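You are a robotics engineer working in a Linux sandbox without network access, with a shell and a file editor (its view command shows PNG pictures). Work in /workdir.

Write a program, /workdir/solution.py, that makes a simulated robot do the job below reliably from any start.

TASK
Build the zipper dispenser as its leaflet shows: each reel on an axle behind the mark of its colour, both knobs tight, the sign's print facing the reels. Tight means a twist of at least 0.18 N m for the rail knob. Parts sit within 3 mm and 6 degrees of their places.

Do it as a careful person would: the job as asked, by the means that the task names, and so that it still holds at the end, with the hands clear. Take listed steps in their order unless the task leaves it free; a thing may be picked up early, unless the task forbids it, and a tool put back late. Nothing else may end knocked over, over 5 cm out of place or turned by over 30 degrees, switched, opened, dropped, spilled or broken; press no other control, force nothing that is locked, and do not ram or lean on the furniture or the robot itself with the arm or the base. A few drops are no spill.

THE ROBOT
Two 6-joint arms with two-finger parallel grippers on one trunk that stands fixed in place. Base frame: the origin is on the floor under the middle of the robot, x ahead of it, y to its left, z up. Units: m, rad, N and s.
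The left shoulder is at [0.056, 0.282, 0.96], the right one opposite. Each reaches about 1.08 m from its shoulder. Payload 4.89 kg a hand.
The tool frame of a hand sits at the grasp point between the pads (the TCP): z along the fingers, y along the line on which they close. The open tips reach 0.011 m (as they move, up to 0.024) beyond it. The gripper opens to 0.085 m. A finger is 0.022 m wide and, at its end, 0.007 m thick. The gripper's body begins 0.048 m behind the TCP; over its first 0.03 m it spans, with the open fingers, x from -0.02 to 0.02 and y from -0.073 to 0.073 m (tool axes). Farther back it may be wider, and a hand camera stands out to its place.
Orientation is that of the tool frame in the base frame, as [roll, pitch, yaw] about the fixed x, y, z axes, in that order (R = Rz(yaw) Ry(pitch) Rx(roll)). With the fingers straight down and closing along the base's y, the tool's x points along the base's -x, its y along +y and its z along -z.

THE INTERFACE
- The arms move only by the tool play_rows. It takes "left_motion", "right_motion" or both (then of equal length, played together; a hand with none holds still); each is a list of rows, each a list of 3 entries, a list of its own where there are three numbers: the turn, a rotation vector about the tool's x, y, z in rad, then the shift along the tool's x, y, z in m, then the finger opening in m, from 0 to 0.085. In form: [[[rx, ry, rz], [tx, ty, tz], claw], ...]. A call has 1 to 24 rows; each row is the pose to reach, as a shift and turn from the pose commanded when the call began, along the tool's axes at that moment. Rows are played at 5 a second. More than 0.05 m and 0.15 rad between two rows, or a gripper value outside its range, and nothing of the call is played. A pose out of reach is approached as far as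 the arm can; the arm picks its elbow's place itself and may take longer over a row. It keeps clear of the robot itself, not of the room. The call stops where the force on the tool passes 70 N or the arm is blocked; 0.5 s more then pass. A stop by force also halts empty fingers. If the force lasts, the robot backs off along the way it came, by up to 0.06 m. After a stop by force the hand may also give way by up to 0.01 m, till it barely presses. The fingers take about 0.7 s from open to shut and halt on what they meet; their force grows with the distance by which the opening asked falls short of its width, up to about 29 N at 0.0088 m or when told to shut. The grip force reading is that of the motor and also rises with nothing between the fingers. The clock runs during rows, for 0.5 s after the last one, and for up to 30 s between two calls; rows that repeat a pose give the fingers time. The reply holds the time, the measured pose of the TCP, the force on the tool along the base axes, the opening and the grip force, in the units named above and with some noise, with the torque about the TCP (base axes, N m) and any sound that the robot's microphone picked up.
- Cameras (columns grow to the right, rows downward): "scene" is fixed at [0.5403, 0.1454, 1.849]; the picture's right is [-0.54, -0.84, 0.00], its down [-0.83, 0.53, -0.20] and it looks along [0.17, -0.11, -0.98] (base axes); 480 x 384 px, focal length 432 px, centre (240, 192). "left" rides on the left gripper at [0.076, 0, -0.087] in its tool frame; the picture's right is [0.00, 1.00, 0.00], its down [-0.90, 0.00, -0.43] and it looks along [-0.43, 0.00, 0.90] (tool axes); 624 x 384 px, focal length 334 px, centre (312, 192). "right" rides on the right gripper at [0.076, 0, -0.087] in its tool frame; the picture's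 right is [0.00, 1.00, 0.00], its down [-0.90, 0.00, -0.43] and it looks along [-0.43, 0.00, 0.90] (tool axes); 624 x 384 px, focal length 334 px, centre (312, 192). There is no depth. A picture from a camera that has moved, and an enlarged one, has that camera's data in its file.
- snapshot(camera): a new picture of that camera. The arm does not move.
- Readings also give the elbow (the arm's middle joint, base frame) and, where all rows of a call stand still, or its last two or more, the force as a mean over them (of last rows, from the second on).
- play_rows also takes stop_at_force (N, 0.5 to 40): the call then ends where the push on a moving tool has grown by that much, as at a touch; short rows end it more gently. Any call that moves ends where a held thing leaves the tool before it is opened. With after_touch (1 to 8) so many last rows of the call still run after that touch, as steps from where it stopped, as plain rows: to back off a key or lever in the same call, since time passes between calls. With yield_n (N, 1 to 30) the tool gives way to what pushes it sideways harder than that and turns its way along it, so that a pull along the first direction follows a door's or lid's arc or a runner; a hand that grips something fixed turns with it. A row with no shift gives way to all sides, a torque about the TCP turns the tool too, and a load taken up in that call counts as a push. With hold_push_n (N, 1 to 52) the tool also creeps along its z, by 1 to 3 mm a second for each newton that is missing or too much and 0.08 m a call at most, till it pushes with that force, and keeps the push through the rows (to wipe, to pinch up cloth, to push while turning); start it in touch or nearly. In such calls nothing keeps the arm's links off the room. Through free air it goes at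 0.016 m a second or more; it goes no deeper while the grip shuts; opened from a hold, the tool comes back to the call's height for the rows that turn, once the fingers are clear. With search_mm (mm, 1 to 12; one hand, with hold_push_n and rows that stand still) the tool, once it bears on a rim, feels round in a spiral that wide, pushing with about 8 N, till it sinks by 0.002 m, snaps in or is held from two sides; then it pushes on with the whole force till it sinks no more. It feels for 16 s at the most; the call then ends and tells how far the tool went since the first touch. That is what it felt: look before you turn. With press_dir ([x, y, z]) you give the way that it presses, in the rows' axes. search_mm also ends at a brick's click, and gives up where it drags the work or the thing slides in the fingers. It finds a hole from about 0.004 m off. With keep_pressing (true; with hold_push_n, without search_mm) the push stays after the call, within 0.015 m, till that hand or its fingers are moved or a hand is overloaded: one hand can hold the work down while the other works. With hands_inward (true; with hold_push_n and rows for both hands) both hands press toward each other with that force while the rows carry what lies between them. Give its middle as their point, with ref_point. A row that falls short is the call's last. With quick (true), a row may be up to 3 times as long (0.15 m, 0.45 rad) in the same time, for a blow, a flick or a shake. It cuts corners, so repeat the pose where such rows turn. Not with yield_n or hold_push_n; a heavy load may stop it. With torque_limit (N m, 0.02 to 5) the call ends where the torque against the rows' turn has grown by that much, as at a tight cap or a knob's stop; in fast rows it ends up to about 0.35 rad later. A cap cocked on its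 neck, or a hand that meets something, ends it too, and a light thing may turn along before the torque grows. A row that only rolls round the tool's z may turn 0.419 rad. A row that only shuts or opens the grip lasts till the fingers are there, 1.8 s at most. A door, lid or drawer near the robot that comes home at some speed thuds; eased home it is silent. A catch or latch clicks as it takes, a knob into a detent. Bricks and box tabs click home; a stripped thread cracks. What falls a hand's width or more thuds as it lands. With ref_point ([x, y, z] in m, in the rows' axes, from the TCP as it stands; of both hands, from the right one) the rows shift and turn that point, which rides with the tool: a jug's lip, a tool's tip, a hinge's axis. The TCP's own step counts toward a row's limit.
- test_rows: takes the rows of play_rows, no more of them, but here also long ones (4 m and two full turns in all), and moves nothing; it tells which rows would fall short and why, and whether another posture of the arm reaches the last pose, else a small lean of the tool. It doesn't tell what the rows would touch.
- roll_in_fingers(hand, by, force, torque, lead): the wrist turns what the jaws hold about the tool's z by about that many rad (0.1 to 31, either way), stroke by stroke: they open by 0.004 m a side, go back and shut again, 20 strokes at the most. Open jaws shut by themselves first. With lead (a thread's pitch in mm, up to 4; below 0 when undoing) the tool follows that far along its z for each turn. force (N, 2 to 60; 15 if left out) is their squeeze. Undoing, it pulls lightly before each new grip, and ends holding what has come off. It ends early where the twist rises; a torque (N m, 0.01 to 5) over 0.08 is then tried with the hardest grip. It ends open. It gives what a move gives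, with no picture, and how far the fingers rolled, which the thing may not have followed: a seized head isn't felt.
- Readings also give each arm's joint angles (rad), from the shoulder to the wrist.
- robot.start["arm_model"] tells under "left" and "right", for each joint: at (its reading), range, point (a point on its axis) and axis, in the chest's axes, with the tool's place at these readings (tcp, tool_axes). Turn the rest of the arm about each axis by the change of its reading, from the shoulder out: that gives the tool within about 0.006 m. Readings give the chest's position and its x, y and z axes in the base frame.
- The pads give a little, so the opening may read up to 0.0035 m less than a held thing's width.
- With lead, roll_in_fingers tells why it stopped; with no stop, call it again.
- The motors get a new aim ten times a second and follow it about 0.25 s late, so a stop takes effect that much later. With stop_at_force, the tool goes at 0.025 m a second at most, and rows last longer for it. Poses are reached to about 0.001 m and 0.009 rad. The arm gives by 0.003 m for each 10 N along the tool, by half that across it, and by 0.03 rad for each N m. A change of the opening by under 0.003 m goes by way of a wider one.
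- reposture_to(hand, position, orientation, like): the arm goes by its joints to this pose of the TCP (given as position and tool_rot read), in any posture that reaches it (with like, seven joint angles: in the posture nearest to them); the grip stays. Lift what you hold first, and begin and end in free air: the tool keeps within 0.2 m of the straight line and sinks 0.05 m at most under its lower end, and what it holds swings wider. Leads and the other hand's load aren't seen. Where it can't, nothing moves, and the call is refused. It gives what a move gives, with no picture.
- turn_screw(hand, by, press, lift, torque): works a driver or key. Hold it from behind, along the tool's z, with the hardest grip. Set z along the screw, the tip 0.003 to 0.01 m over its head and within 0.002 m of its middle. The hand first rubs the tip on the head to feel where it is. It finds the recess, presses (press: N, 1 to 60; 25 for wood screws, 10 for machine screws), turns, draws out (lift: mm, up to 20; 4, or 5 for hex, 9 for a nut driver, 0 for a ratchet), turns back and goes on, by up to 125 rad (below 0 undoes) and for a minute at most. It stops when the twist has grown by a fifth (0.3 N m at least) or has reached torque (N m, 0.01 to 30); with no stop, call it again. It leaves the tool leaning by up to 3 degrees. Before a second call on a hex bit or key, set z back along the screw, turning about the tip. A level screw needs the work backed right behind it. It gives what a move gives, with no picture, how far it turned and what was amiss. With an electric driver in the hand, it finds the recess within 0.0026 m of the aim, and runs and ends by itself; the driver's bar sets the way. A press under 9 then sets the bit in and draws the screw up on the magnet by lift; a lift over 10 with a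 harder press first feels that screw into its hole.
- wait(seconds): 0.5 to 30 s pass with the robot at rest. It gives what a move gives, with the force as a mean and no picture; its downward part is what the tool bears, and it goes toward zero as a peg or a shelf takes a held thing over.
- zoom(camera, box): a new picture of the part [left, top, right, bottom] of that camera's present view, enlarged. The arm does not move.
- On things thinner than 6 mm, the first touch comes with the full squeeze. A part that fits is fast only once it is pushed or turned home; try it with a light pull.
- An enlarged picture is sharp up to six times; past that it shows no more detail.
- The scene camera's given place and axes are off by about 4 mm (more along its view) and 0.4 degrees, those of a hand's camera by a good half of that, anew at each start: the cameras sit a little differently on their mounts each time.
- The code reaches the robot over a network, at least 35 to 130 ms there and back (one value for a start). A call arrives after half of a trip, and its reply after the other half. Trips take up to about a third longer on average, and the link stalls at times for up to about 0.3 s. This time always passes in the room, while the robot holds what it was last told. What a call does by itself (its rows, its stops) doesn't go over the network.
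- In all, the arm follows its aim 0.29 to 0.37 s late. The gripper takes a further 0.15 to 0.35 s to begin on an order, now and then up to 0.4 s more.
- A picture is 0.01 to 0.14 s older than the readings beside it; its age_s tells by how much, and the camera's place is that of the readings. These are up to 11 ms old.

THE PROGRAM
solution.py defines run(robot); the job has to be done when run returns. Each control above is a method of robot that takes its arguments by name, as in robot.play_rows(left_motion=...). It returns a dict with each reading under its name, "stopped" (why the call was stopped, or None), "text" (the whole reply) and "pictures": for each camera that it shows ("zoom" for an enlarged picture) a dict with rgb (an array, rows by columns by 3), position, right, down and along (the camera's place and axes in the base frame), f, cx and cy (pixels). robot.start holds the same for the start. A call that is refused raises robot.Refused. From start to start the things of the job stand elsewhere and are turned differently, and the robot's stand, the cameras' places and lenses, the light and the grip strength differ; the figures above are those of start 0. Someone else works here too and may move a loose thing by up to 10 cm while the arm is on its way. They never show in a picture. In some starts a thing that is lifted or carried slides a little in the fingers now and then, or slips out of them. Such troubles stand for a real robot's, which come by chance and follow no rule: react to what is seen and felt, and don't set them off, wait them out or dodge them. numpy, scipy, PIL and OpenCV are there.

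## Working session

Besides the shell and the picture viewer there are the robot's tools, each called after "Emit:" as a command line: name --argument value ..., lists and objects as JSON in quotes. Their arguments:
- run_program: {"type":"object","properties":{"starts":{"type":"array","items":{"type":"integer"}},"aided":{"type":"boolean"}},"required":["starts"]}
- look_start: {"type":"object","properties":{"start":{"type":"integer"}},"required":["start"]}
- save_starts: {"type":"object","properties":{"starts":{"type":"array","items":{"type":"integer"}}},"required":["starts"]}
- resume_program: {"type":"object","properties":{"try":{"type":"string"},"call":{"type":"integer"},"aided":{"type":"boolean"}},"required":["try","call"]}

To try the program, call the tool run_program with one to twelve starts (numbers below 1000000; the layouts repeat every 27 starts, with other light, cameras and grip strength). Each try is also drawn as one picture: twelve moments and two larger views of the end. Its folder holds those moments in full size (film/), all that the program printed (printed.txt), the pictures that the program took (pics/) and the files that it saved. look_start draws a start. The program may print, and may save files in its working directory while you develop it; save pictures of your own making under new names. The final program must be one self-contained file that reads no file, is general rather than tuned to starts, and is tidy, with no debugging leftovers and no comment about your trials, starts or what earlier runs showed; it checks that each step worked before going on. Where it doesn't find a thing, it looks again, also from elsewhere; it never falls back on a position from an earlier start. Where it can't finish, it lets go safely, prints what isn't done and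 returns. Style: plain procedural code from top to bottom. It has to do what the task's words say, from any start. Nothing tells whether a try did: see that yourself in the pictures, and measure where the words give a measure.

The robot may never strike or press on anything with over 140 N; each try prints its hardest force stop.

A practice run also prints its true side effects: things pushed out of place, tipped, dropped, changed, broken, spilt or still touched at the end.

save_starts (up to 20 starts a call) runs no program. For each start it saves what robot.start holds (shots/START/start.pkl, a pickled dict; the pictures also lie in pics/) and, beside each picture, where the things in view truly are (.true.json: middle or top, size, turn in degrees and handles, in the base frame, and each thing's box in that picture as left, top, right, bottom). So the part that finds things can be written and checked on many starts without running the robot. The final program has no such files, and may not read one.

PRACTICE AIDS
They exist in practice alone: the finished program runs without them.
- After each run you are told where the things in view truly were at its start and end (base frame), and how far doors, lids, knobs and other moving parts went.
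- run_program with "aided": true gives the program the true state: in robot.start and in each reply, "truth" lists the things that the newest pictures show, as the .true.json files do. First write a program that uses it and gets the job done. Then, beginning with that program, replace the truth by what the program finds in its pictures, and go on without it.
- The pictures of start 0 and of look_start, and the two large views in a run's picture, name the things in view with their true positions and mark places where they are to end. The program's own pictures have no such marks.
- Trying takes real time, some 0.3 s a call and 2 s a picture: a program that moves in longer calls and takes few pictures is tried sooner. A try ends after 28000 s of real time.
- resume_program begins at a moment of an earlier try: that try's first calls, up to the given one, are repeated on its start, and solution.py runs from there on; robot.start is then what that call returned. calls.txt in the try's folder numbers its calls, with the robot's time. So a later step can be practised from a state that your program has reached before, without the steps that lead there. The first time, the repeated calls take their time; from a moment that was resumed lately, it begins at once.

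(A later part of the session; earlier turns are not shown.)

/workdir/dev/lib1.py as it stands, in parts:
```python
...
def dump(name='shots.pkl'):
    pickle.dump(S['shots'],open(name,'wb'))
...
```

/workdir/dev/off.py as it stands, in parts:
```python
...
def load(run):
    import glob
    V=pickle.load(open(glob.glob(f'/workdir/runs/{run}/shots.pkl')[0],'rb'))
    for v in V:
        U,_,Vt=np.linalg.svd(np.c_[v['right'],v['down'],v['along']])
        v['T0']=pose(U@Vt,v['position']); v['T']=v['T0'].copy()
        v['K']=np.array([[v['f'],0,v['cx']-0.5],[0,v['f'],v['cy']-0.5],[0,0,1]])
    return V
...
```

View /tmp/a.png

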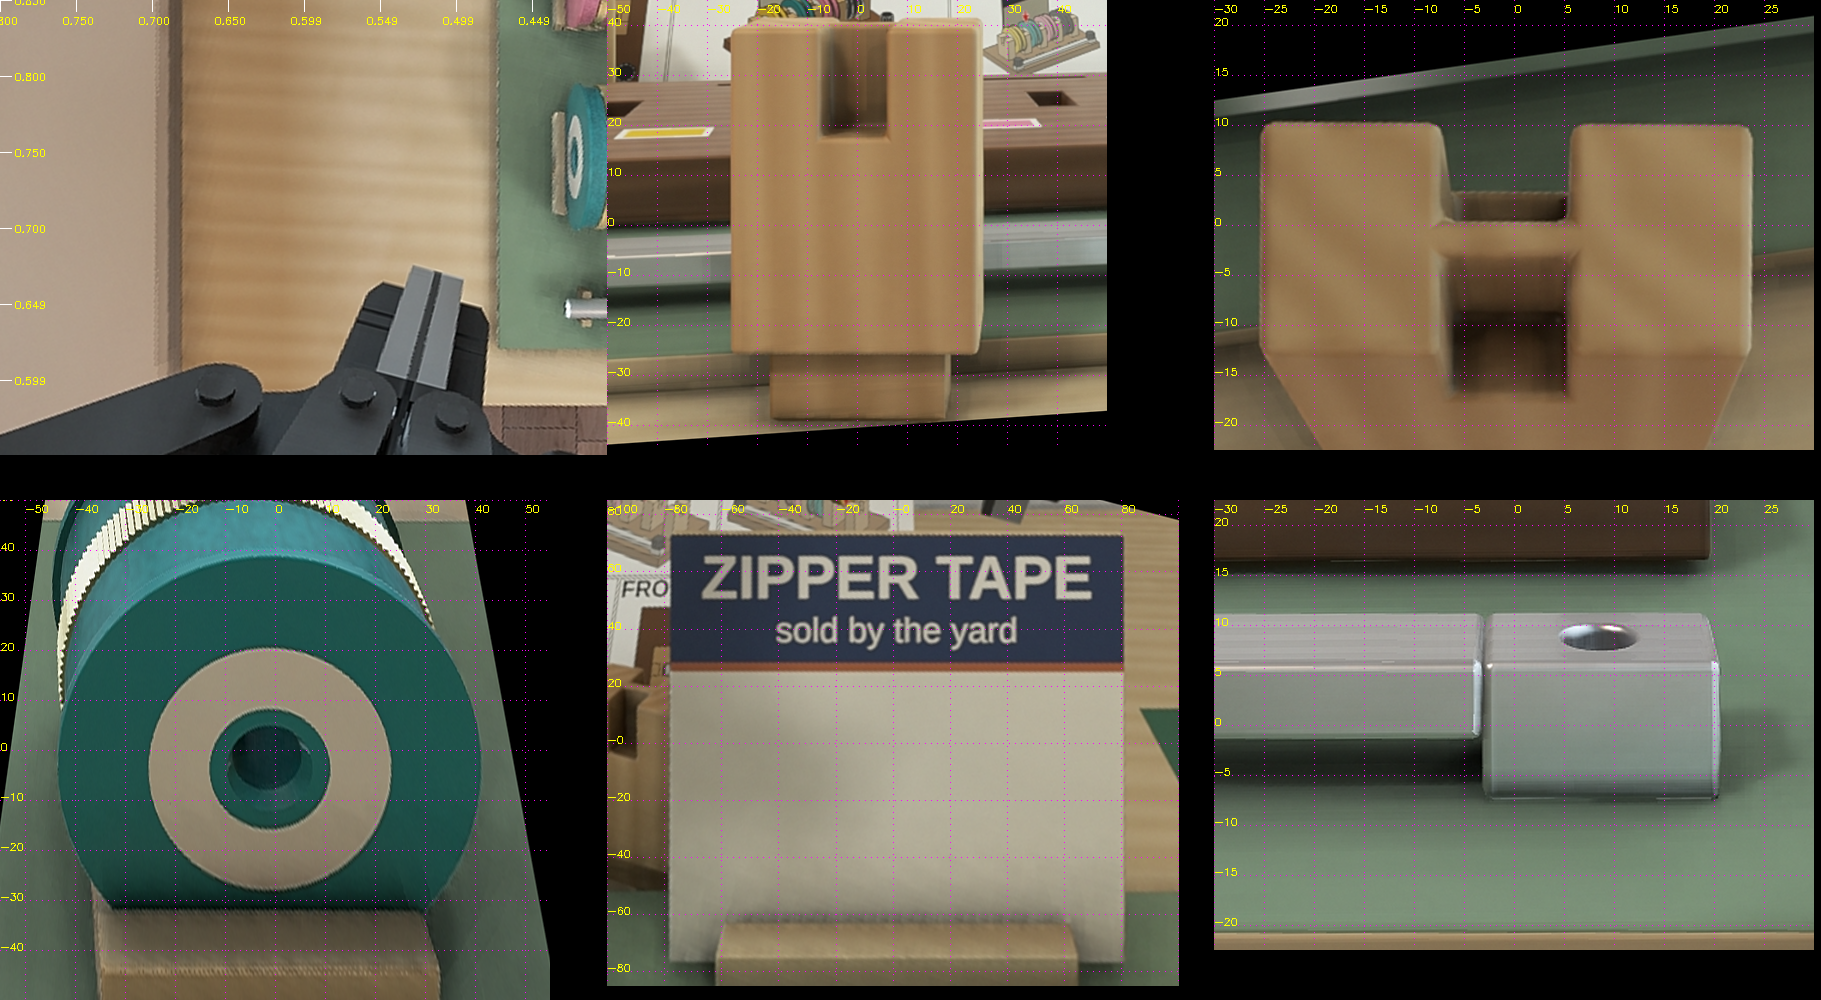

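```bash
mkdir -p /workdir/src; cd /workdir/src; cat > p1_shapes.py <<'EOF'
"""Builds the zipper dispenser: uprights, rail, knobs, reels on axles, sign.

The hand cameras are calibrated on the dispenser's base and survey the bench
into a height map.  Parts are found in that map and located by fitting their
edges to close pictures.  Grasps and paths are planned against the map.
Poses are 4 x 4 matrices in the robot's base frame; units are m, rad and N.
"""
import itertools

import cv2
import numpy as np
from scipy import ndimage
from scipy.spatial.transform import Rotation

MM = 0.001
HANDS = ("left", "right")
EX, EY, EZ = np.eye(3)
STATE = {}


# ---------------------------------------------------------------- geometry

def pose(rot=np.eye(3), at=(0, 0, 0)):
    out = np.eye(4)
    out[:3, :3], out[:3, 3] = rot, at
    return out


def shift(by):
    return pose(at=by)


def turn(vector):
    return pose(Rotation.from_rotvec(vector).as_matrix())


def turn_vector(T):
    return Rotation.from_matrix(T[..., :3, :3]).as_rotvec()


def inv(T):
    return np.linalg.inv(T)


def unit(v):
    v = np.asarray(v, float)
    return v / (np.linalg.norm(v, axis=-1, keepdims=True) + 1e-12)


def place(T, points):
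    """Points (n x 3) as seen outside the frame or stack of frames T."""
    return np.asarray(points) @ np.swapaxes(T[..., :3, :3], -1, -2) + T[..., None, :3, 3]


def spot(T, point):
    return T[..., :3, :3] @ np.asarray(point, float) + T[..., :3, 3]


def frame(z, x, at=(0, 0, 0)):
    """The frame with this z axis whose x axis lies nearest to x."""
    z = unit(z)
    y = unit(np.cross(z, np.asarray(x, float) + [1e-6, 2e-6, 3e-6]))
    return pose(np.c_[np.cross(y, z), y, z], at)


def nudged(T, step, about):
    """T shifted by step[:3] and turned by step[3:] about a point."""
    return shift(about + step[:3]) @ turn(step[3:]) @ shift(-about) @ T


def distance(A, B):
    return np.linalg.norm(A[..., :3, 3] - B[..., :3, 3], axis=-1)


def angle(A, B):
    trace = (A[..., :3, :3] * B[..., :3, :3]).sum((-1, -2))
    return np.arccos(np.clip((trace - 1) / 2, -1, 1))


# ------------------------------------------------------------------ solids
# A solid is (pose, half sizes, is it a cylinder round its z).

def box(x, y, z):
    """A box from three ranges in mm."""
    span = np.sort(np.array([x, y, z], float), axis=1) * MM
    return shift(span.mean(1)), (span[:, 1] - span[:, 0]) / 2, False


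def cylinder(radius, z, x=0, y=0):
    middle = np.array([x, y, (z[0] + z[1]) / 2]) * MM
    return shift(middle), np.array([radius, radius, abs(z[1] - z[0]) / 2]) * MM, True


def link(a, b, half_width, radius):
    """A gripper link between two joints given as (y, z) in mm."""
    a, b = np.array([0, *a]) * MM, np.array([0, *b]) * MM
    half = [half_width * MM, radius * MM, np.linalg.norm(b - a) / 2 + 0.8 * radius * MM]
    return frame(b - a, EX, (a + b) / 2), np.array(half), False


def moved(T, solids):
    return [(T @ at, half, is_round) for at, half, is_round in solids]


def first_hit(solids, starts, ends, grow=0.0):
    """How far along each line (0 to 1) it first meets a solid; inf if never."""
    first = np.full(len(starts), np.inf)
    for at, half, is_round in solids:
        p = (starts - at[:3, 3]) @ at[:3, :3]
        d = (ends - starts) @ at[:3, :3] + 1e-12
        half = half + grow
        planes = np.stack([(-half - p) / d, (half - p) / d])
        enter, leave = planes.min(0).max(1), planes.max(0).min(1)
        if is_round:
            a, b = (d[:, :2] ** 2).sum(1), (p[:, :2] * d[:, :2]).sum(1)
            root = b * b - a * ((p[:, :2] ** 2).sum(1) - half[0] ** 2)
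            reach = np.sqrt(np.maximum(root, 0))
            enter = np.where(root > 0, np.maximum(enter, (-b - reach) / a), np.inf)
            leave = np.minimum(leave, (-b + reach) / a)
        hit = (enter < leave) & (leave > 0) & (enter < 1)
        first = np.where(hit, np.minimum(first, np.maximum(enter, 0)), first)
    return first


def gap_to(solids, points):
    """The distance of points from the nearest solid, below 0 inside."""
    gap = np.full(points.shape[:-1], np.inf)
    for at, half, is_round in solids:
        p = np.abs((points - at[:3, 3]) @ at[:3, :3])
        if is_round:
            p = np.stack([np.hypot(p[..., 0], p[..., 1]) - half[0], p[..., 2] - half[2]], -1)
        else:
            p = p - half
        gap = np.minimum(gap, np.linalg.norm(np.maximum(p, 0), axis=-1) + np.minimum(p.max(-1), 0))
    return gap


def skin(solids, spacing):
    """Points spread over the surfaces of solids."""
    found = []
    for at, half, is_round in solids:
        axes = [np.linspace(-1, 1, int(np.ceil(2 * h / spacing)) + 1) for h in half]
        p = np.stack(np.meshgrid(*axes), -1).reshape(-1, 3)
        p = p[np.abs(p).max(1) > 0.999]
        if is_round:
            p[:, :2] = unit(p[:, :2]) * np.abs(p[:, :2]).max(1, keepdims=True)
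        found.append(place(at, p * half))
    return np.vstack(found)


# ------------------------------------------------------------------- parts
# An edge sample is a row: point, direction, the two face normals, rounding.

def edge(a, b, normal1, normal2, rounding=0.0, spacing=3.0):
    """Samples along a straight edge (mm), mirrored in x and y."""
    a, b = np.array(a, float), np.array(b, float)
    count = max(1, round(np.linalg.norm(b - a) / spacing))
    rows = []
    for t in (np.arange(count) + 0.5) / count:
        point = a + t * (b - a) - rounding * (normal1 + normal2)
        for sx, sy in itertools.product((1, -1), repeat=2):
            flip = np.array([sx, sy, 1])
            rows.append(np.r_[point * flip * MM, unit(b - a) * flip,
                              normal1 * flip, normal2 * flip, rounding * MM])
    return np.array(rows)


def offset(edges, by):
    return edges + np.r_[np.array(by) * MM, np.zeros(10)]


def outline(half_x, half_y, spacing):
    """A rectangle drawn on a face that looks up."""
    return np.vstack([edge((half_x, 0, 0), (half_x, half_y - 1, 0), EZ, EZ, 0, spacing),
                      edge((0, half_y, 0), (half_x - 1, half_y, 0), EZ, EZ, 0, spacing)])


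def circle(radius, z, facing, count, rounding=None):
    """A circle drawn on an end face or, with a rounding, that face's rim."""
    rows = []
    for a in np.arange(count) * 2 * np.pi / count:
        out, face = np.array([np.cos(a), np.sin(a), 0]), facing * EZ
        side, r = (face, 0) if rounding is None else (out, rounding)
        point = radius * out + z * EZ - r * (side + face)
        rows.append(np.r_[point * MM, np.cross(EZ, out), side, face, r * MM])
    return np.array(rows)


def flanks(radius, z, count):
    """The two lines that bound a cylinder, wherever it is seen from."""
    return np.array([np.r_[0, 0, h * MM, side * EZ, np.zeros(6), radius * MM]
                     for h in np.linspace(*z, count) for side in (1, -1)])


def block(x, y, z, rounding, spacing):
    """The twelve edges of a box that is centred in x and y."""
    rows = [edge((x, y, z[0] + 1), (x, y, z[1] - 1), EX, EY, rounding, spacing)]
    for h, face in zip(z, (-EZ, EZ)):
        rows.append(edge((0, y, h), (x - 1, y, h), EY, face, rounding, spacing))
        rows.append(edge((x, 0, h), (x, y - 1, h), EX, face, rounding, spacing))
    return np.vstack(rows)


# Places on the base (mm): x toward the sign, y to the left, z = 0 on its top.
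MORTISES = [(11, y, 0) for y in (112, 56, 0, -56, -112)]
MARKS = [(-42, y, 0) for y in (84, 28, -28, -84)]
STUDS = [(-67, 128, 0), (-67, -128, 0)]
SIGN_SLOT = (67, 0, 0)
BASE_HEIGHT, STUD_HEIGHT, RAIL_HEIGHT, AXLE_HEIGHT = 22, 25, 14, 50

HALF_TURNS = [np.eye(4), turn(np.pi * EZ)]
END_FOR_END = [np.eye(4), turn(np.pi * EX)]
MODELS = {
    "base": {
        "solids": [box((-81, 81), (-145, 145), (-BASE_HEIGHT, 0))]
        + [cylinder(3, (0, STUD_HEIGHT), x, y) for x, y, _ in STUDS],
        "edges": np.vstack([outline(80.9, 144.9, 9), offset(outline(2.9, 80.5, 9), SIGN_SLOT)]
                           + [offset(outline(18.4, 7.4, 3.5), at) for at in MORTISES]
                           + [offset(outline(8.1, 15.1, 3.5), at) for at in MARKS]),
        "same": [np.eye(4)], "round": False},
    "upright": {
        "solids": [box((-25, 25), (-12, 12), (0, 44)), box((-18, 18), (-7, 7), (-16, 2)),
                   box((6.5, 25), (-12, 12), (42, 66)), box((-25, -6.5), (-12, 12), (42, 66)),
                   box((-8, 8), (-1.5, 1.5), (42, 66))],
        "edges": np.vstack([edge(*line, 0.8) for line in (
            ((25, 12, 1), (25, 12, 65), EX, EY), ((7.5, 12, 66), (24, 12, 66), EY, EZ),
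            ((25, 0, 66), (25, 11, 66), EX, EZ), ((0, 12, 0), (24, 12, 0), EY, -EZ),
            ((25, 0, 0), (25, 11, 0), EX, -EZ), ((6.5, 12, 45), (6.5, 12, 65), -EX, EY),
            ((0, 12, 44), (5.5, 12, 44), EY, EZ), ((6.5, 2.5, 66), (6.5, 11, 66), -EX, EZ),
            ((0, 1.5, 66), (5.5, 1.5, 66), EY, EZ), ((18, 7, -15), (18, 7, -1), EX, EY),
            ((0, 7, -16), (17, 7, -16), EY, -EZ), ((18, 0, -16), (18, 6, -16), EX, -EZ))]),
        "same": HALF_TURNS, "round": False},
    "rail": {
        "solids": [box((-8, 8), (-118, 118), (6, 14)), box((-8, 8), (116, 140), (0, 14)),
                   box((-8, 8), (-140, -116), (0, 14))],
        "edges": np.vstack([edge((8, 0, 14), (8, 115, 14), EX, EZ, 0.5, 8),
                            edge((8, 0, 6), (8, 115, 6), EX, -EZ, 0.5, 8)]
                           + [offset(part, (0, y, 0)) for y in (128, -128) for part in (
                               block(8, 12, (0, 14), 0.5, 3.5),
                               circle(4, 14, 1, 16), circle(4, 0, -1, 16))]),
        "same": HALF_TURNS, "round": False},
    "knob": {
        "solids": [cylinder(12.2, (0, 20))],
        "edges": np.vstack([circle(12.7, 20, 1, 40, 1.5), circle(12.7, 0, -1, 40, 1.5),
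                            flanks(12.7, (3, 17), 7)]),
        "same": [np.eye(4)], "round": True},
    "axle": {
        "solids": [cylinder(5.6, (-24, 24))],
        "edges": np.vstack([circle(6, 24.5, 1, 20, 2), circle(6, -24.5, -1, 20, 2),
                            flanks(6, (-21, 21), 20)]),
        "same": END_FOR_END, "round": True},
    "reel": {
        "solids": [cylinder(42, (-13, 13))],
        "edges": np.vstack([ring for side in (1, -1) for ring in (
            circle(42, 13 * side, side, 72, 0.3), circle(24, 13 * side, side, 48),
            circle(12, 13 * side, side, 24))]),
        "same": END_FOR_END, "round": True},
    "sign": {
        "solids": [box((-2.5, 2.5), (-80, 80), (0, 150))],
        "edges": block(2.5, 80, (0, 150), 0.2, 5),
        "same": HALF_TURNS, "round": False},
}


def solids_of(part):
    return moved(part["pose"], MODELS[part["kind"]]["solids"])


def middle_of(part):
    return spot(part["pose"], MODELS[part["kind"]]["solids"][0][0][:3, 3])


def on_base(at, up=0):
    """The pose of a place on the base that is given in mm."""
    return STATE["base"]["pose"] @ shift((np.array(at) + up * EZ) * MM)


# ------------------------------------------------------------ hand and arm

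CAMERA = pose(np.c_[EY, [-0.9033, 0, -0.4291], [-0.4291, 0, 0.9033]], (0.076, 0, -0.087))
UPPER_ARM, FOREARM, SIDE_STEP, WRIST, HAND = 0.425, 0.392, 0.134, 0.1, 0.242
SHOULDER = np.array([0.06, -0.42, 0.96])
JOINT_RANGE = np.array([[-1.5, 1.5], [-1.5, 1.8], [0.3, 2.7],
                        [-1.0, 4.6], [0.35, 2.8], [-2.97, 2.97]])
MIRROR = {"right": np.eye(4), "left": np.diag([1.0, -1, 1, 1])}
WIDEST = 0.085


def tip_reach(opening):
    """How far the finger tips reach beyond the TCP."""
    return np.sqrt(0.0571 ** 2 - (0.0376 - (WIDEST - opening) / 2) ** 2) - 0.032


def finger_solids(opening):
    w, t = opening / 2 / MM, tip_reach(opening) / MM
    corner = [np.interp(w, (0, 13, 25, 43), v) for v in ((55, 59, 63, 63), (-62, -68, -74, -85))]
    solids = []
    for s in (1, -1):
        inner, outer = (s * (w + 7.5), t - 44), (s * (w + 26), t - 50)
        middle = (s * (0.6 * (w + 7.5) + 5.2), 0.6 * (t - 44) - 31)
        solids += [box((-11, 11), (s * w, s * (w + 7)), (t - 38, t)),
                   box((-8, 8), (s * (w + 6), s * (w + 13)), (t - 40, t - 6)),
                   link(inner, outer, 14, 6.5), link(outer, (s * corner[0], corner[1]), 14, 6.5),
                   link(inner, middle, 14, 6), link(middle, (s * 13, -77), 19.5, 6)]
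    return solids


def hand_solids(opening):
    housing = (CAMERA @ shift((0, 0, -0.013)), np.full(3, 0.014), False)
    return finger_solids(opening) + [
        box((-15, 15), (-26, 26), (-70, -47)), box((-15, 15), (-43, 43), (-102, -64)),
        cylinder(39, (-200, -99)), box((-56, -30), (-17, 17), (-120, -80)),
        box((36, 72), (-8, 8), (-126, -100)), housing]


def arm_joints(hand, T):
    """Joint angles (elbow up) for tool poses, and whether the arm has them."""
    T = MIRROR[hand] @ T @ MIRROR[hand]
    x, z = T[..., :3, 0], T[..., :3, 2]
    p = T[..., :3, 3] - HAND * z - SHOULDER
    swing = np.arctan2(p[..., 1], p[..., 0]) - np.arcsin(
        np.clip(SIDE_STEP / np.hypot(p[..., 0], p[..., 1]), -1, 1))
    out = np.stack([np.cos(swing), np.sin(swing), 0 * swing], -1)
    across = np.cross(EZ, out)
    axis = unit(np.cross(z, across))
    wrist = p - WRIST * axis
    r, h = (wrist * out).sum(-1), wrist[..., 2]
    elbow = np.arccos(np.clip(
        (r * r + h * h - UPPER_ARM ** 2 - FOREARM ** 2) / (2 * UPPER_ARM * FOREARM), -1, 1))
    lean = np.arctan2(r, h) - np.arctan2(FOREARM * np.sin(elbow), UPPER_ARM + FOREARM * np.cos(elbow))
    q = np.stack([swing, lean, elbow,
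                  lean + elbow + np.arctan2(axis[..., 2], (axis * out).sum(-1)),
                  np.arccos(np.clip((z * across).sum(-1), -1, 1)),
                  np.arctan2((np.cross(x, axis) * z).sum(-1), -(axis * x).sum(-1))], -1)
    return q, np.all((q > JOINT_RANGE[:, 0]) & (q < JOINT_RANGE[:, 1]), -1)


def arm_shape(hand, q):
    """Tool poses for joint angles, and points along the arm's middle line."""
    swing, lean, elbow, bend, tilt, roll = (q[..., i, None] for i in range(6))
    out = np.cos(swing) * EX + np.sin(swing) * EY
    across = np.cross(EZ, out)
    at_elbow = SHOULDER + UPPER_ARM * (np.sin(lean) * out + np.cos(lean) * EZ)
    at_wrist = at_elbow + FOREARM * (np.sin(lean + elbow) * out + np.cos(lean + elbow) * EZ)
    axis = np.cos(bend - lean - elbow) * out + np.sin(bend - lean - elbow) * EZ
    z = np.sin(tilt) * np.cross(across, axis) + np.cos(tilt) * across
    x = -np.cos(roll) * axis - np.sin(roll) * np.cross(z, axis)
    knee = at_wrist + SIDE_STEP * across
    root = knee + WRIST * axis
    T = np.zeros(q.shape[:-1] + (4, 4))
    T[..., :3, :], T[..., 3, 3] = np.stack([x, np.cross(z, x), z, root + HAND * z], -1), 1
    points = [at_elbow + t * (at_wrist - at_elbow) for t in (0, 0.25, 0.5, 0.75, 1)]
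    points += [at_elbow + SIDE_STEP * across, (at_wrist + knee) / 2, knee - 0.02 * axis,
               (knee + root) / 2, root - 0.02 * z, root + 0.04 * z]
    return MIRROR[hand] @ T @ MIRROR[hand], np.stack(points, -2) @ MIRROR[hand][:3, :3]

EOF
cat > p2_vision.py <<'EOF'

# ---------------------------------------------------------------- pictures

def make_view(picture, camera, blockers=(), opening=None):
    """A picture with its camera's pose and the solids that block its sight."""
    axes = np.c_[picture["right"], picture["down"], picture["along"]]
    given = pose(Rotation.from_matrix(axes).as_matrix(), picture["position"])
    f, rgb = picture["f"], np.asarray(picture["rgb"])
    return {"camera": camera, "given": given, "pose": given @ STATE["mount"][camera], "rgb": rgb,
            "K": np.array([[f, 0, picture["cx"] - 0.5], [0, f, picture["cy"] - 0.5], [0, 0, 1]]),
            "tones": cv2.GaussianBlur(np.log(rgb.astype(np.float32) + 25), (0, 0), 0.7),
            "blockers": list(blockers), "opening": opening}


def project(view, points):
    p = (points - view["pose"][:3, 3]) @ view["pose"][:3, :3] @ view["K"].T
    return p[..., :2] / np.maximum(p[..., 2:], 1e-3)


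def in_picture(view, pixels, border=3):
    size = np.array(view["rgb"].shape[1::-1])
    return np.all((pixels > border) & (pixels < size - 1 - border), -1)


def sample(image, pixels):
    flat = np.clip(pixels, -9, 9999).astype(np.float32).reshape(-1, pixels.shape[-2], 2)
    values = cv2.remap(image, flat, None, cv2.INTER_LINEAR, borderMode=cv2.BORDER_REPLICATE)
    return values.reshape(pixels.shape[:-1] + image.shape[2:])


def colour_at(views, points, others=()):
    """The median colour of points over the views that show them, white being 1."""
    found = [np.zeros((0, 3))]
    for view in views:
        pixels = project(view, points)
        free = np.isinf(first_hit(view["blockers"] + list(others), points, view["pose"][:3, 3]))
        colours = sample(view["rgb"], pixels) / STATE["white"][view["camera"]]
        found.append(colours[free & in_picture(view, pixels)])
    found = np.vstack(found)
    return np.median(found, 0) if len(found) else np.full(3, np.nan)


# ------------------------------------------------------------ edge fitting

def visible_edges(part, view, others):
    """The points and directions of a part's edges that a view should show."""
    T, edges, eye = part["pose"], MODELS[part["kind"]]["edges"], view["pose"][:3, 3]
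    points, rounding = place(T, edges[:, :3]), edges[:, 12:]
    along, normal1, normal2 = (edges[:, i:i + 3] @ T[:3, :3].T for i in (3, 6, 9))
    sight, outward = unit(eye - points), normal1 + normal2
    front1, front2 = (normal1 * sight).sum(1) > 0.05, (normal2 * sight).sum(1) > 0.05
    grazing = unit(np.cross(along, sight))
    grazing[(grazing * outward).sum(1) < 0] *= -1
    points = points + rounding * np.where((front1 & front2)[:, None], unit(outward), grazing)
    seen = (front1 | front2 | ~outward.any(1)) & (np.abs((along * sight).sum(1)) < 0.97)
    seen &= in_picture(view, project(view, points), 5)
    points, along = points[seen], along[seen]
    seen = np.isinf(first_hit(solids_of(part), points, eye, -0.45 * MM))
    seen &= np.isinf(first_hit(view["blockers"] + list(others), points, eye, 1.5 * MM))
    return points[seen], along[seen]


def match_edges(part, view, reach, others=()):
    """Looks across each edge for a step in tone, up to reach (m) from it.

    Gives the points, each one's miss (m), how the miss changes as the point
    moves, the size of a pixel there, and whether a step was found.
    """
    points, along = visible_edges(part, view, others)
    if not len(points):
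        return points, np.zeros(0), points, np.zeros(0), np.zeros(0, bool)
    pixels = project(view, points)
    tangent = unit(project(view, points + along * MM) - pixels)
    normal = tangent[:, ::-1] * (1, -1)
    pixel = (points - view["pose"][:3, 3]) @ view["pose"][:3, 2] / view["K"][0, 0]
    span = max(2.0, reach / np.median(pixel))
    steps = np.arange(-np.ceil(span) - 1.5, np.ceil(span) + 1.6, 0.5)
    line = pixels[:, None] + normal[:, None] * steps[:, None]
    strips = [sample(view["tones"], line + k * tangent[:, None]) for k in (-2, -1, 0, 1, 2)]
    profile = sum(strips) / 5
    slope = np.linalg.norm(profile[:, 2:] - profile[:, :-2], axis=-1)
    sideways = np.linalg.norm(strips[4] - strips[0], axis=-1)[:, 2:-2] / 4
    before, here, after, steps = slope[:, :-2], slope[:, 1:-1], slope[:, 2:], steps[2:-2]
    peaks = (here >= before) & (here > after) & (here > 0.018) & (sideways < 0.6 * here)
    worth = peaks * np.sqrt(np.minimum(here, 0.3)) * np.exp(-(steps / span) ** 2)
    at = np.arange(len(points)), worth.argmax(1)
    bend = np.minimum(before[at] - 2 * here[at] + after[at], -1e-6)
    miss = (steps[at[1]] + np.clip(0.25 * (before[at] - after[at]) / bend, -0.5, 0.5)) * pixel
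    rate = np.stack([((project(view, points + 1e-5 * e) - pixels) * normal).sum(1)
                     for e in np.eye(3)], 1) / 1e-5 * pixel[:, None]
    return points, miss, rate, pixel, worth[at] > 0


def edge_equations(part, view, reach, others, about):
    """Weighted rows that tie a small motion of the part to its edges' misses."""
    points, miss, rate, pixel, found = match_edges(part, view, reach, others)
    rows = np.c_[rate, np.cross(points - about, rate)]
    noise = np.hypot(0.5 * pixel, 0.2 * MM)
    return rows[found], miss[found], noise[found], np.maximum(reach / 2.5, noise[found] * 0.7)


def solve_edges(rows, miss, noise, tolerance, stiffness, pull):
    """The robust least-squares step, with a spring toward the first guess."""
    step = np.zeros(rows.shape[1])
    for _ in range(4):
        weight = 0.3 / noise ** 2 / (1 + ((miss - rows @ step) / tolerance) ** 2) ** 2
        weighted = rows.T * weight
        step = np.linalg.solve(weighted @ rows + stiffness, weighted @ miss + stiffness @ pull)
    return step


def fit(part, views, reach=3 * MM, others=(), slack=(0.01,) * 3 + (0.2,) * 3, axes=np.eye(4)):
    """The part moved so that its edges lie on those in the views.

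    slack tells how far it may shift along and turn about the given axes.
    """
    first, part = part, dict(part)
    spin = np.kron(np.eye(2), axes[:3, :3])
    stiffness = spin @ np.diag(1 / np.square(slack)) @ spin.T
    for r in np.maximum(reach * np.array([1, 1, 0.7, 0.5, 0.35, 0.25, 0.1]), 0.6 * MM):
        about = middle_of(part)
        equations = zip(*[edge_equations(part, view, r, others, about) for view in views])
        pull = np.r_[middle_of(first) - about, turn_vector(first["pose"] @ inv(part["pose"]))]
        step = solve_edges(*map(np.concatenate, equations), stiffness, pull)
        part["pose"] = nudged(part["pose"], step, about)
    part["support"] = support(part, views, others)
    return part


def support(part, views, others=()):
    """The share of a part's visible edges that the views bear out."""
    good = total = 0
    for view in views:
        _, miss, _, pixel, found = match_edges(part, view, 1.2 * MM, others)
        good += (found & (np.abs(miss) < np.hypot(0.7 * pixel, 0.35 * MM))).sum()
        total += len(found)
    return good / (total + 10)


def calibrate(views, reaches):
    """Fits the base's pose and both hand cameras' mounts to views of the base."""
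    base = STATE["base"]
    stiffness = np.diag(1 / np.square([0.05] * 3 + [0.002, 0.002, 0.2] + ([0.002] * 3 + [0.003] * 3) * 2))
    for reach in reaches:
        about, equations = base["pose"][:3, 3], []
        for view in views:
            rows, *rest = edge_equations(base, view, reach, (), about)
            wide, R = np.c_[rows, np.zeros((len(rows), 12))], view["pose"][:3, :3]
            moment = rows[:, 3:] + np.cross(about - view["pose"][:3, 3], rows[:, :3])
            column = 6 + 6 * HANDS.index(view["camera"])
            wide[:, column:column + 6] = -np.c_[rows[:, :3] @ R, moment @ R]
            equations.append([wide] + rest)
        pull = np.r_[np.zeros(3), np.cross(base["pose"][:3, 2], EZ), np.concatenate(
            [-np.r_[STATE["mount"][h][:3, 3], turn_vector(STATE["mount"][h])] for h in HANDS])]
        rows, miss, noise, tolerance = map(np.concatenate, zip(*equations))
        step = solve_edges(rows, miss, 6 * noise, 1.5 * tolerance, stiffness, pull)
        base["pose"] = nudged(base["pose"], step[:6], about)
        for hand, own in zip(HANDS, step[6:].reshape(2, 6)):
            STATE["mount"][hand] = STATE["mount"][hand] @ shift(own[:3]) @ turn(own[3:])
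        for view in views:
            view["pose"] = view["given"] @ STATE["mount"][view["camera"]]
    border = np.array([np.add(m, (sx * 7, y, 0)) for m in MARKS for sx in (1, -1) for y in (-8, 0, 8)])
    for hand in HANDS:
        own = [view for view in views if view["camera"] == hand and view["K"][0, 0] > 400]
        STATE["white"][hand] = STATE["white"][hand] * colour_at(own, place(base["pose"], border * MM))
    return support(base, views)


def search_base(views):
    """A rough pose of the base: where the views look most like a drawing of it."""
    cell, size, origin = 0.004, 85, np.array([0.3, -0.8])
    x, y = (np.indices((size * 4, size * 4)) - size * 2 + 0.5) * cell / 4 / MM
    drawing = np.where((np.abs(x) < 81) & (np.abs(y) < 145), 0.3, 0.4)
    for places, half_x, half_y, tone in ((MORTISES, 18, 7, 0.0), ([SIGN_SLOT], 3, 80, 0.0),
                                         (MARKS, 8, 15, 0.9), (MARKS, 5.5, 12.5, 0.5)):
        for px, py, _ in places:
            drawing[(np.abs(x - px) < half_x) & (np.abs(y - py) < half_y)] = tone
    drawing = cv2.resize(drawing.astype(np.float32), (size, size), interpolation=cv2.INTER_AREA)
    drawing -= cv2.GaussianBlur(drawing, (0, 0), 4)
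    grid = np.moveaxis(np.indices((250, 400)), 0, -1) * cell + origin
    best = (-1, None)
    for z in np.arange(0.70, 0.86, 0.01):
        points = np.dstack([grid, np.full(grid.shape[:2], z)])
        total, count = 0, 0
        for view in views:
            pixels = project(view, points)
            tones = sample(cv2.GaussianBlur(view["tones"].mean(2), (0, 0), 0.8), pixels)
            shown = in_picture(view, pixels) & (sample(clear_mask(view), pixels) > 0)
            total, count = total + shown * (tones - cv2.GaussianBlur(tones, (0, 0), 4)), count + shown
        plan = (total / np.maximum(count, 1)).astype(np.float32)
        plan += np.float32(0.02) * np.sign(np.sin(grid[..., 0] * 700) * np.sin(grid[..., 1] * 700))
        for yaw in np.arange(-45, 46, 3):
            turned = ndimage.rotate(drawing, yaw, reshape=False, order=1)
            _, score, _, at = cv2.minMaxLoc(cv2.matchTemplate(plan, turned, cv2.TM_CCOEFF_NORMED))
            if score > best[0]:
                middle = origin + (np.array(at[::-1]) + (size - 1) / 2) * cell
                best = score, shift([*middle, z]) @ turn(np.radians(yaw) * EZ)
    return best


# -------------------------------------------------------------- height map

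CELL = 0.002
MAP_CORNER = np.array([-0.34, -0.72, -0.06])
MAP_CELLS = (350, 720, 130)


def clear_mask(view):
    """The pixels that the camera's own fingers leave free."""
    mask = np.ones(view["rgb"].shape[:2], np.uint8)
    if view["opening"] is not None:
        tool = view["pose"] @ inv(CAMERA)
        for solid in moved(tool, finger_solids(view["opening"])):
            corners = project(view, skin([solid], 1.0)).astype(np.int32)
            cv2.fillConvexPoly(mask, cv2.convexHull(corners), 0)
    return cv2.erode(mask, np.ones((21, 21), np.uint8))


def stereo_points(a, b):
    """The surface points that two views from about the same height share."""
    eye, f, size = a["pose"][:3, 3], 334.0, (900, 700)
    baseline = distance(a["pose"], b["pose"])
    x = (b["pose"][:3, 3] - eye) / baseline
    y = unit(np.cross(-EZ, x))
    axes = np.c_[x, y, np.cross(x, y)]
    least = f * baseline / (eye[2] - STATE["corner"][2] + 0.01)
    middle = np.array([size[0] / 2 - least / 2 + 50, size[1] / 2])
    images, masks = [], []
    for view, slide in ((a, 0), (b, least)):
        K = np.array([[f, 0, middle[0] + slide], [0, f, middle[1]], [0, 0, 1]])
        warp = K @ axes.T @ view["pose"][:3, :3] @ inv(view["K"])
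        images.append(cv2.warpPerspective(view["rgb"], warp, size, flags=cv2.INTER_CUBIC,
                                          borderMode=cv2.BORDER_REPLICATE))
        masks.append(cv2.warpPerspective(clear_mask(view), warp, size, flags=cv2.INTER_NEAREST))
    matcher = cv2.StereoSGBM_create(0, 112, 5, P1=300, P2=2000, disp12MaxDiff=1, preFilterCap=15,
                                    uniquenessRatio=10, speckleWindowSize=60, speckleRange=1,
                                    mode=cv2.STEREO_SGBM_MODE_SGBM_3WAY)
    disparity = matcher.compute(*images) / 16
    row, column = np.nonzero((disparity > 0) & (masks[0] > 0))
    d = disparity[row, column]
    rays = np.c_[(column - middle[0]) / f, (row - middle[1]) / f, np.ones(len(d))]
    points = eye + (rays * (f * baseline / (d + least))[:, None]) @ axes.T
    return points[masks[1][row, np.maximum(column - d, 0).astype(int)] > 0]


def cell_points(heights):
    """The middles of the map's cells, at these heights."""
    xy = (np.moveaxis(np.indices(heights.shape), 0, -1) + 0.5) * CELL + STATE["corner"][:2]
    return np.dstack([xy, heights])


def cells_of(points):
    index = np.floor((points[..., :2] - STATE["corner"][:2]) / CELL).astype(int)
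    return np.clip(index[..., 0], 0, MAP_CELLS[0] - 1), np.clip(index[..., 1], 0, MAP_CELLS[1] - 1)


def stereo_heights(views):
    """The height of the top surface in each cell; NaN where none was seen."""
    votes = np.zeros(MAP_CELLS, np.uint8)
    for a, b in itertools.combinations(views, 2):
        if a["camera"] == b["camera"] and 0.06 < distance(a["pose"], b["pose"]) < 0.14:
            index = np.floor((stereo_points(a, b) - STATE["corner"]) / CELL).astype(int)
            votes[tuple(index[np.all((index >= 0) & (index < MAP_CELLS), 1)].T)] += 1
    heights = np.full(MAP_CELLS[:2], np.nan, np.float32)
    for start in range(0, MAP_CELLS[0], 50):
        low = max(start - 1, 0)
        strength = ndimage.uniform_filter(votes[low:start + 51].astype(np.float32), 3)[start - low:][:50]
        most = strength.max(2)
        peak = strength >= ndimage.maximum_filter1d(strength, 5, axis=2)
        peak &= strength >= 0.6 * most[..., None]
        level = np.clip(MAP_CELLS[2] - 1 - peak[..., ::-1].argmax(2), 1, MAP_CELLS[2] - 2)
        below, at, above = (np.take_along_axis(strength, level[..., None] + k, 2)[..., 0] for k in (-1, 0, 1))
        fine = np.clip(0.5 * (below - above) / np.minimum(below - 2 * at + above, -1e-3), -0.5, 0.5)
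        heights[start:start + 50] = np.where(most > 0.35, STATE["corner"][2] + (level + 0.5 + fine) * CELL, np.nan)
    seen = ndimage.binary_opening(np.isfinite(heights), np.ones((2, 2)))
    return np.where(seen, heights, np.nan)


def map_colours(views, heights):
    """The colour of each cell, from the three views that stand most nearly over it."""
    points = cell_points(heights)
    away, colours = [], []
    for view in views:
        pixels = project(view, points)
        shown = in_picture(view, pixels) & (sample(clear_mask(view), pixels) > 0)
        aside = np.linalg.norm(points[..., :2] - view["pose"][:2, 3], axis=-1)
        away.append(np.where(shown, aside, 9).astype(np.float32))
        colours.append((sample(view["rgb"], pixels) / STATE["white"][view["camera"]]).astype(np.float16))
    nearest = np.argsort(away, axis=0)[:3]
    return np.median(np.take_along_axis(np.array(colours), nearest[..., None], 0).astype(np.float32), 0)

EOF
cat > ../dev/vt.py <<'EOF'
import sys,pickle,time,glob,os
os.environ['OMP_NUM_THREADS']='1'
for f in sorted(glob.glob('/workdir/src/p*.py')): exec(compile(open(f).read(),f,'exec'))
from PIL import Image
np.set_printoptions(precision=2,suppress=True,linewidth=200)
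def save(ims,cols=1,name='/tmp/a.png'):
    w=max(i.shape[1] for i in ims);h=max(i.shape[0] for i in ims)
    M=np.zeros((h*((len(ims)+cols-1)//cols),w*cols,3),np.uint8)
    for k,i in enumerate(ims):
        if i.ndim==2: i=np.dstack([i]*3)
        M[(k//cols)*h:(k//cols)*h+i.shape[0],(k%cols)*w:(k%cols)*w+i.shape[1]]=i
    Image.fromarray(M).save(name)
def hcol(H):
    im=cv2.applyColorMap(np.clip((np.nan_to_num(H,nan=0.72)-0.72)*1750,0,255).astype(np.uint8),cv2.COLORMAP_TURBO)[::-1,::-1,::-1].copy()
    return im
def ccol(C): return np.clip(C*220,0,255).astype(np.uint8)[::-1,::-1].copy()
def reset():
    STATE.clear();STATE.update(mount={c:np.eye(4) for c in HANDS+('scene',)},white={c:np.full(3,200.) for c in HANDS+('scene',)})
def draw(view,parts,others=(),k=1):
    im=cv2.resize(view['rgb'],None,fx=k,fy=k,interpolation=cv2.INTER_CUBIC)
    for part in parts:
        pts,miss,_,pix,found=match_edges(part,view,1.2*MM,others)
        ok=found&(np.abs(miss)<np.hypot(0.7*pix,0.35*MM))
        for p,o in zip((project(view,pts)+0.5)*k-0.5,ok): cv2.circle(im,tuple(int(round(x*16)) for x in p),16,(0,255,0) if o else (255,0,0),-1,cv2.LINE_AA,4)
    return im
EOF
cd ../dev; cat > t1.py <<'EOF'
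exec(open('/workdir/dev/vt.py').read())
for s in range(12):
    reset();st=pickle.load(open(f'/workdir/shots/{s}/start.pkl','rb'))
    V=[make_view(p,c,(),None if c=='scene' else 0.085) for c,p in st['pictures'].items()]
    t=time.time();sc,T=search_base(V);print(s,round(sc,2),T[:3,3]*1000,np.degrees(turn_vector(T)),round(time.time()-t,1))
EOF
python3 t1.py
cat > t2.py <<'EOF'
exec(open('/workdir/dev/vt.py').read())
ims=[]
for s in (0,1,4,5,6,7,8,9,10):
    reset();st=pickle.load(open(f'/workdir/shots/{s}/start.pkl','rb'))
    sc,T=search_base([make_view(p,c,(),None if c=='scene' else 0.085) for c,p in st['pictures'].items()])
    STATE['base']={'kind':'base','pose':T}
    P=pickle.load(open(f'/workdir/runs/004_start{s}/shots.pkl','rb'))
    V=[dict(make_view(p,p['cam'],moved(p['tool'],finger_solids(0.0)),0.0),tag=p['tag']) for p in P]
    t=time.time()
    calibrate([v for v in V if v['tag']=='cal'],np.array([8,8,6,5,4,3,2,1.5,1,1])*MM)
    for v in V: v['pose']=v['given']@STATE['mount'][v['camera']]
    sup=calibrate(V,np.array([1.5,1,1,1])*MM)
    B=STATE['base']['pose']
    print(s,round(sup,2),B[:3,3]*1000,np.degrees(turn_vector(B)),[np.r_[STATE['mount'][h][:3,3]*1000,np.degrees(turn_vector(STATE['mount'][h]))] for h in HANDS],STATE['white']['left'],STATE['white']['right'],round(time.time()-t,1))
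    STATE['corner']=B[:3,3]+MAP_CORNER
    SV=[v for v in V if v['tag']=='survey']
    H=stereo_heights(SV);t1=time.time()-t
    idx=ndimage.distance_transform_edt(np.isnan(H),return_indices=True)[1]
    C=map_colours(SV,H[tuple(idx)]);print(t1,time.time()-t)
    pickle.dump((dict(STATE),SV,H,C),open(f'map_{s}.pkl','wb'))
    if s in (1,5,6): ims+=[cv2.resize(i,None,fx=1.3,fy=1.3) for i in (hcol(H),ccol(C))]
save(ims,2)
EOF
python3 t2.py
```

```text
0 0.54 [804.  76. 770.] [ 0.  0. -3.] 1.2
1 0.49 [848. -24. 770.] [0. 0. 0.] 1.2
2 0.54 [800.  72. 770.] [0. 0. 0.] 1.1
3 0.5 [804.  72. 770.] [ 0.  0. -3.] 1.1
4 0.47 [808. -24. 760.] [ 0.  0. -3.] 1.1
5 0.51 [800.  80. 770.] [0. 0. 0.] 1.1
6 0.53 [804.  76. 770.] [0. 0. 0.] 1.1
7 0.49 [808. -36. 780.] [0. 0. 0.] 1.1
8 0.58 [796.  72. 780.] [ 0.  0. -3.] 1.1
9 0.52 [804.  72. 770.] [0. 0. 0.] 1.1
10 0.46 [796.  72. 780.] [0. 0. 0.] 1.1
11 0.43 [804.  76. 770.] [ 0.  0. -3.] 1.1
0 0.84 [802.27  72.36 771.26] [ 0.    0.03 -0.01] [array([-0.38, -1.15, -0.86,  0.1 , -0.01,  0.22]), array([ 0.09, -0.37, -2.56,  0.05,  0.12,  0.1 ])] [244.  240.5 234.5] [212. 208. 198.] 0.8
6.529430627822876 7.316075563430786
1 0.92 [852.45 -27.71 771.1 ] [ 0.    0.04 -0.02] [array([-1.4 ,  2.43, -2.46, -0.1 , -0.11,  0.06]), array([ 3.25, -1.35, -2.17,  0.1 ,  0.13, -0.14])] [215.5 212.  206.5] [214. 214. 215.] 0.7
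6.058950185775757 6.762742757797241
4 0.92 [802.66 -27.49 771.34] [-0.01  0.02 -0.04] [array([ 0.13, -0.84, -3.04,  0.03,  0.1 , -0.06]), array([ 1.61,  1.83, -1.52, -0.08,  0.09,  0.13])] [239. 236. 235.] [244. 237. 234.] 0.7
6.247231721878052 6.977005958557129
5 0.75 [802.55  72.83 770.28] [-0.    0.03  0.02] [array([ 0.36, -0.23, -1.94,  0.  , -0.03,  0.12]), array([-0.59,  0.09,  3.91, -0.05,  0.02, -0.04])] [217.  224.5 218. ] [228.  220.  208.5] 0.7
6.075156927108765 6.81691312789917
6 0.89 [803.54  72.65 769.63] [-0.02  0.02 -0.03] [array([ 0.58, -0.67,  1.81,  0.06,  0.03, -0.24]), array([-1.19, -0.57,  0.37, -0.05, -0.06,  0.02])] [224. 230. 235.] [255. 255. 255.] 0.7
6.216450929641724 6.984518051147461
7 0.86 [803.12 -26.61 770.73] [0.   0.02 0.04] [array([ 0.09, -1.38,  1.07,  0.03, -0.03, -0.04]), array([ 0.54, -0.12, -3.33, -0.01,  0.04,  0.03])] [245. 233. 220.] [233.5 235.  230.5] 0.7
6.410380840301514 7.218140602111816
8 0.81 [802.64  71.89 771.39] [0.   0.02 0.01] [array([ 2.34, -1.47,  0.23, -0.02,  0.  ,  0.15]), array([-2.82,  0.9 , -0.07, -0.05, -0.26,  0.02])] [252.  243.5 235.5] [210. 207. 200.] 0.8
6.593408107757568 7.372465133666992
9 0.73 [802.76  73.29 770.41] [ 0.02  0.01 -0.08] [array([-2.04, -0.01, -2.7 , -0.02, -0.04, -0.09]), array([ 0.96,  0.8 , -1.11, -0.01,  0.02, -0.07])] [248. 244. 239.] [242.5 244.  233. ] 0.8
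6.701704978942871 7.499544382095337
10 0.94 [802.83  72.55 770.38] [-0.02  0.03 -0.  ] [array([ 1.98, -0.13,  6.56, -0.06, -0.04, -0.01]), array([ 0.83,  1.04, -1.74, -0.  , -0.03, -0.09])] [239. 229. 216.] [238.  224.  214.5] 0.8
6.767956495285034 7.5646421909332275
```

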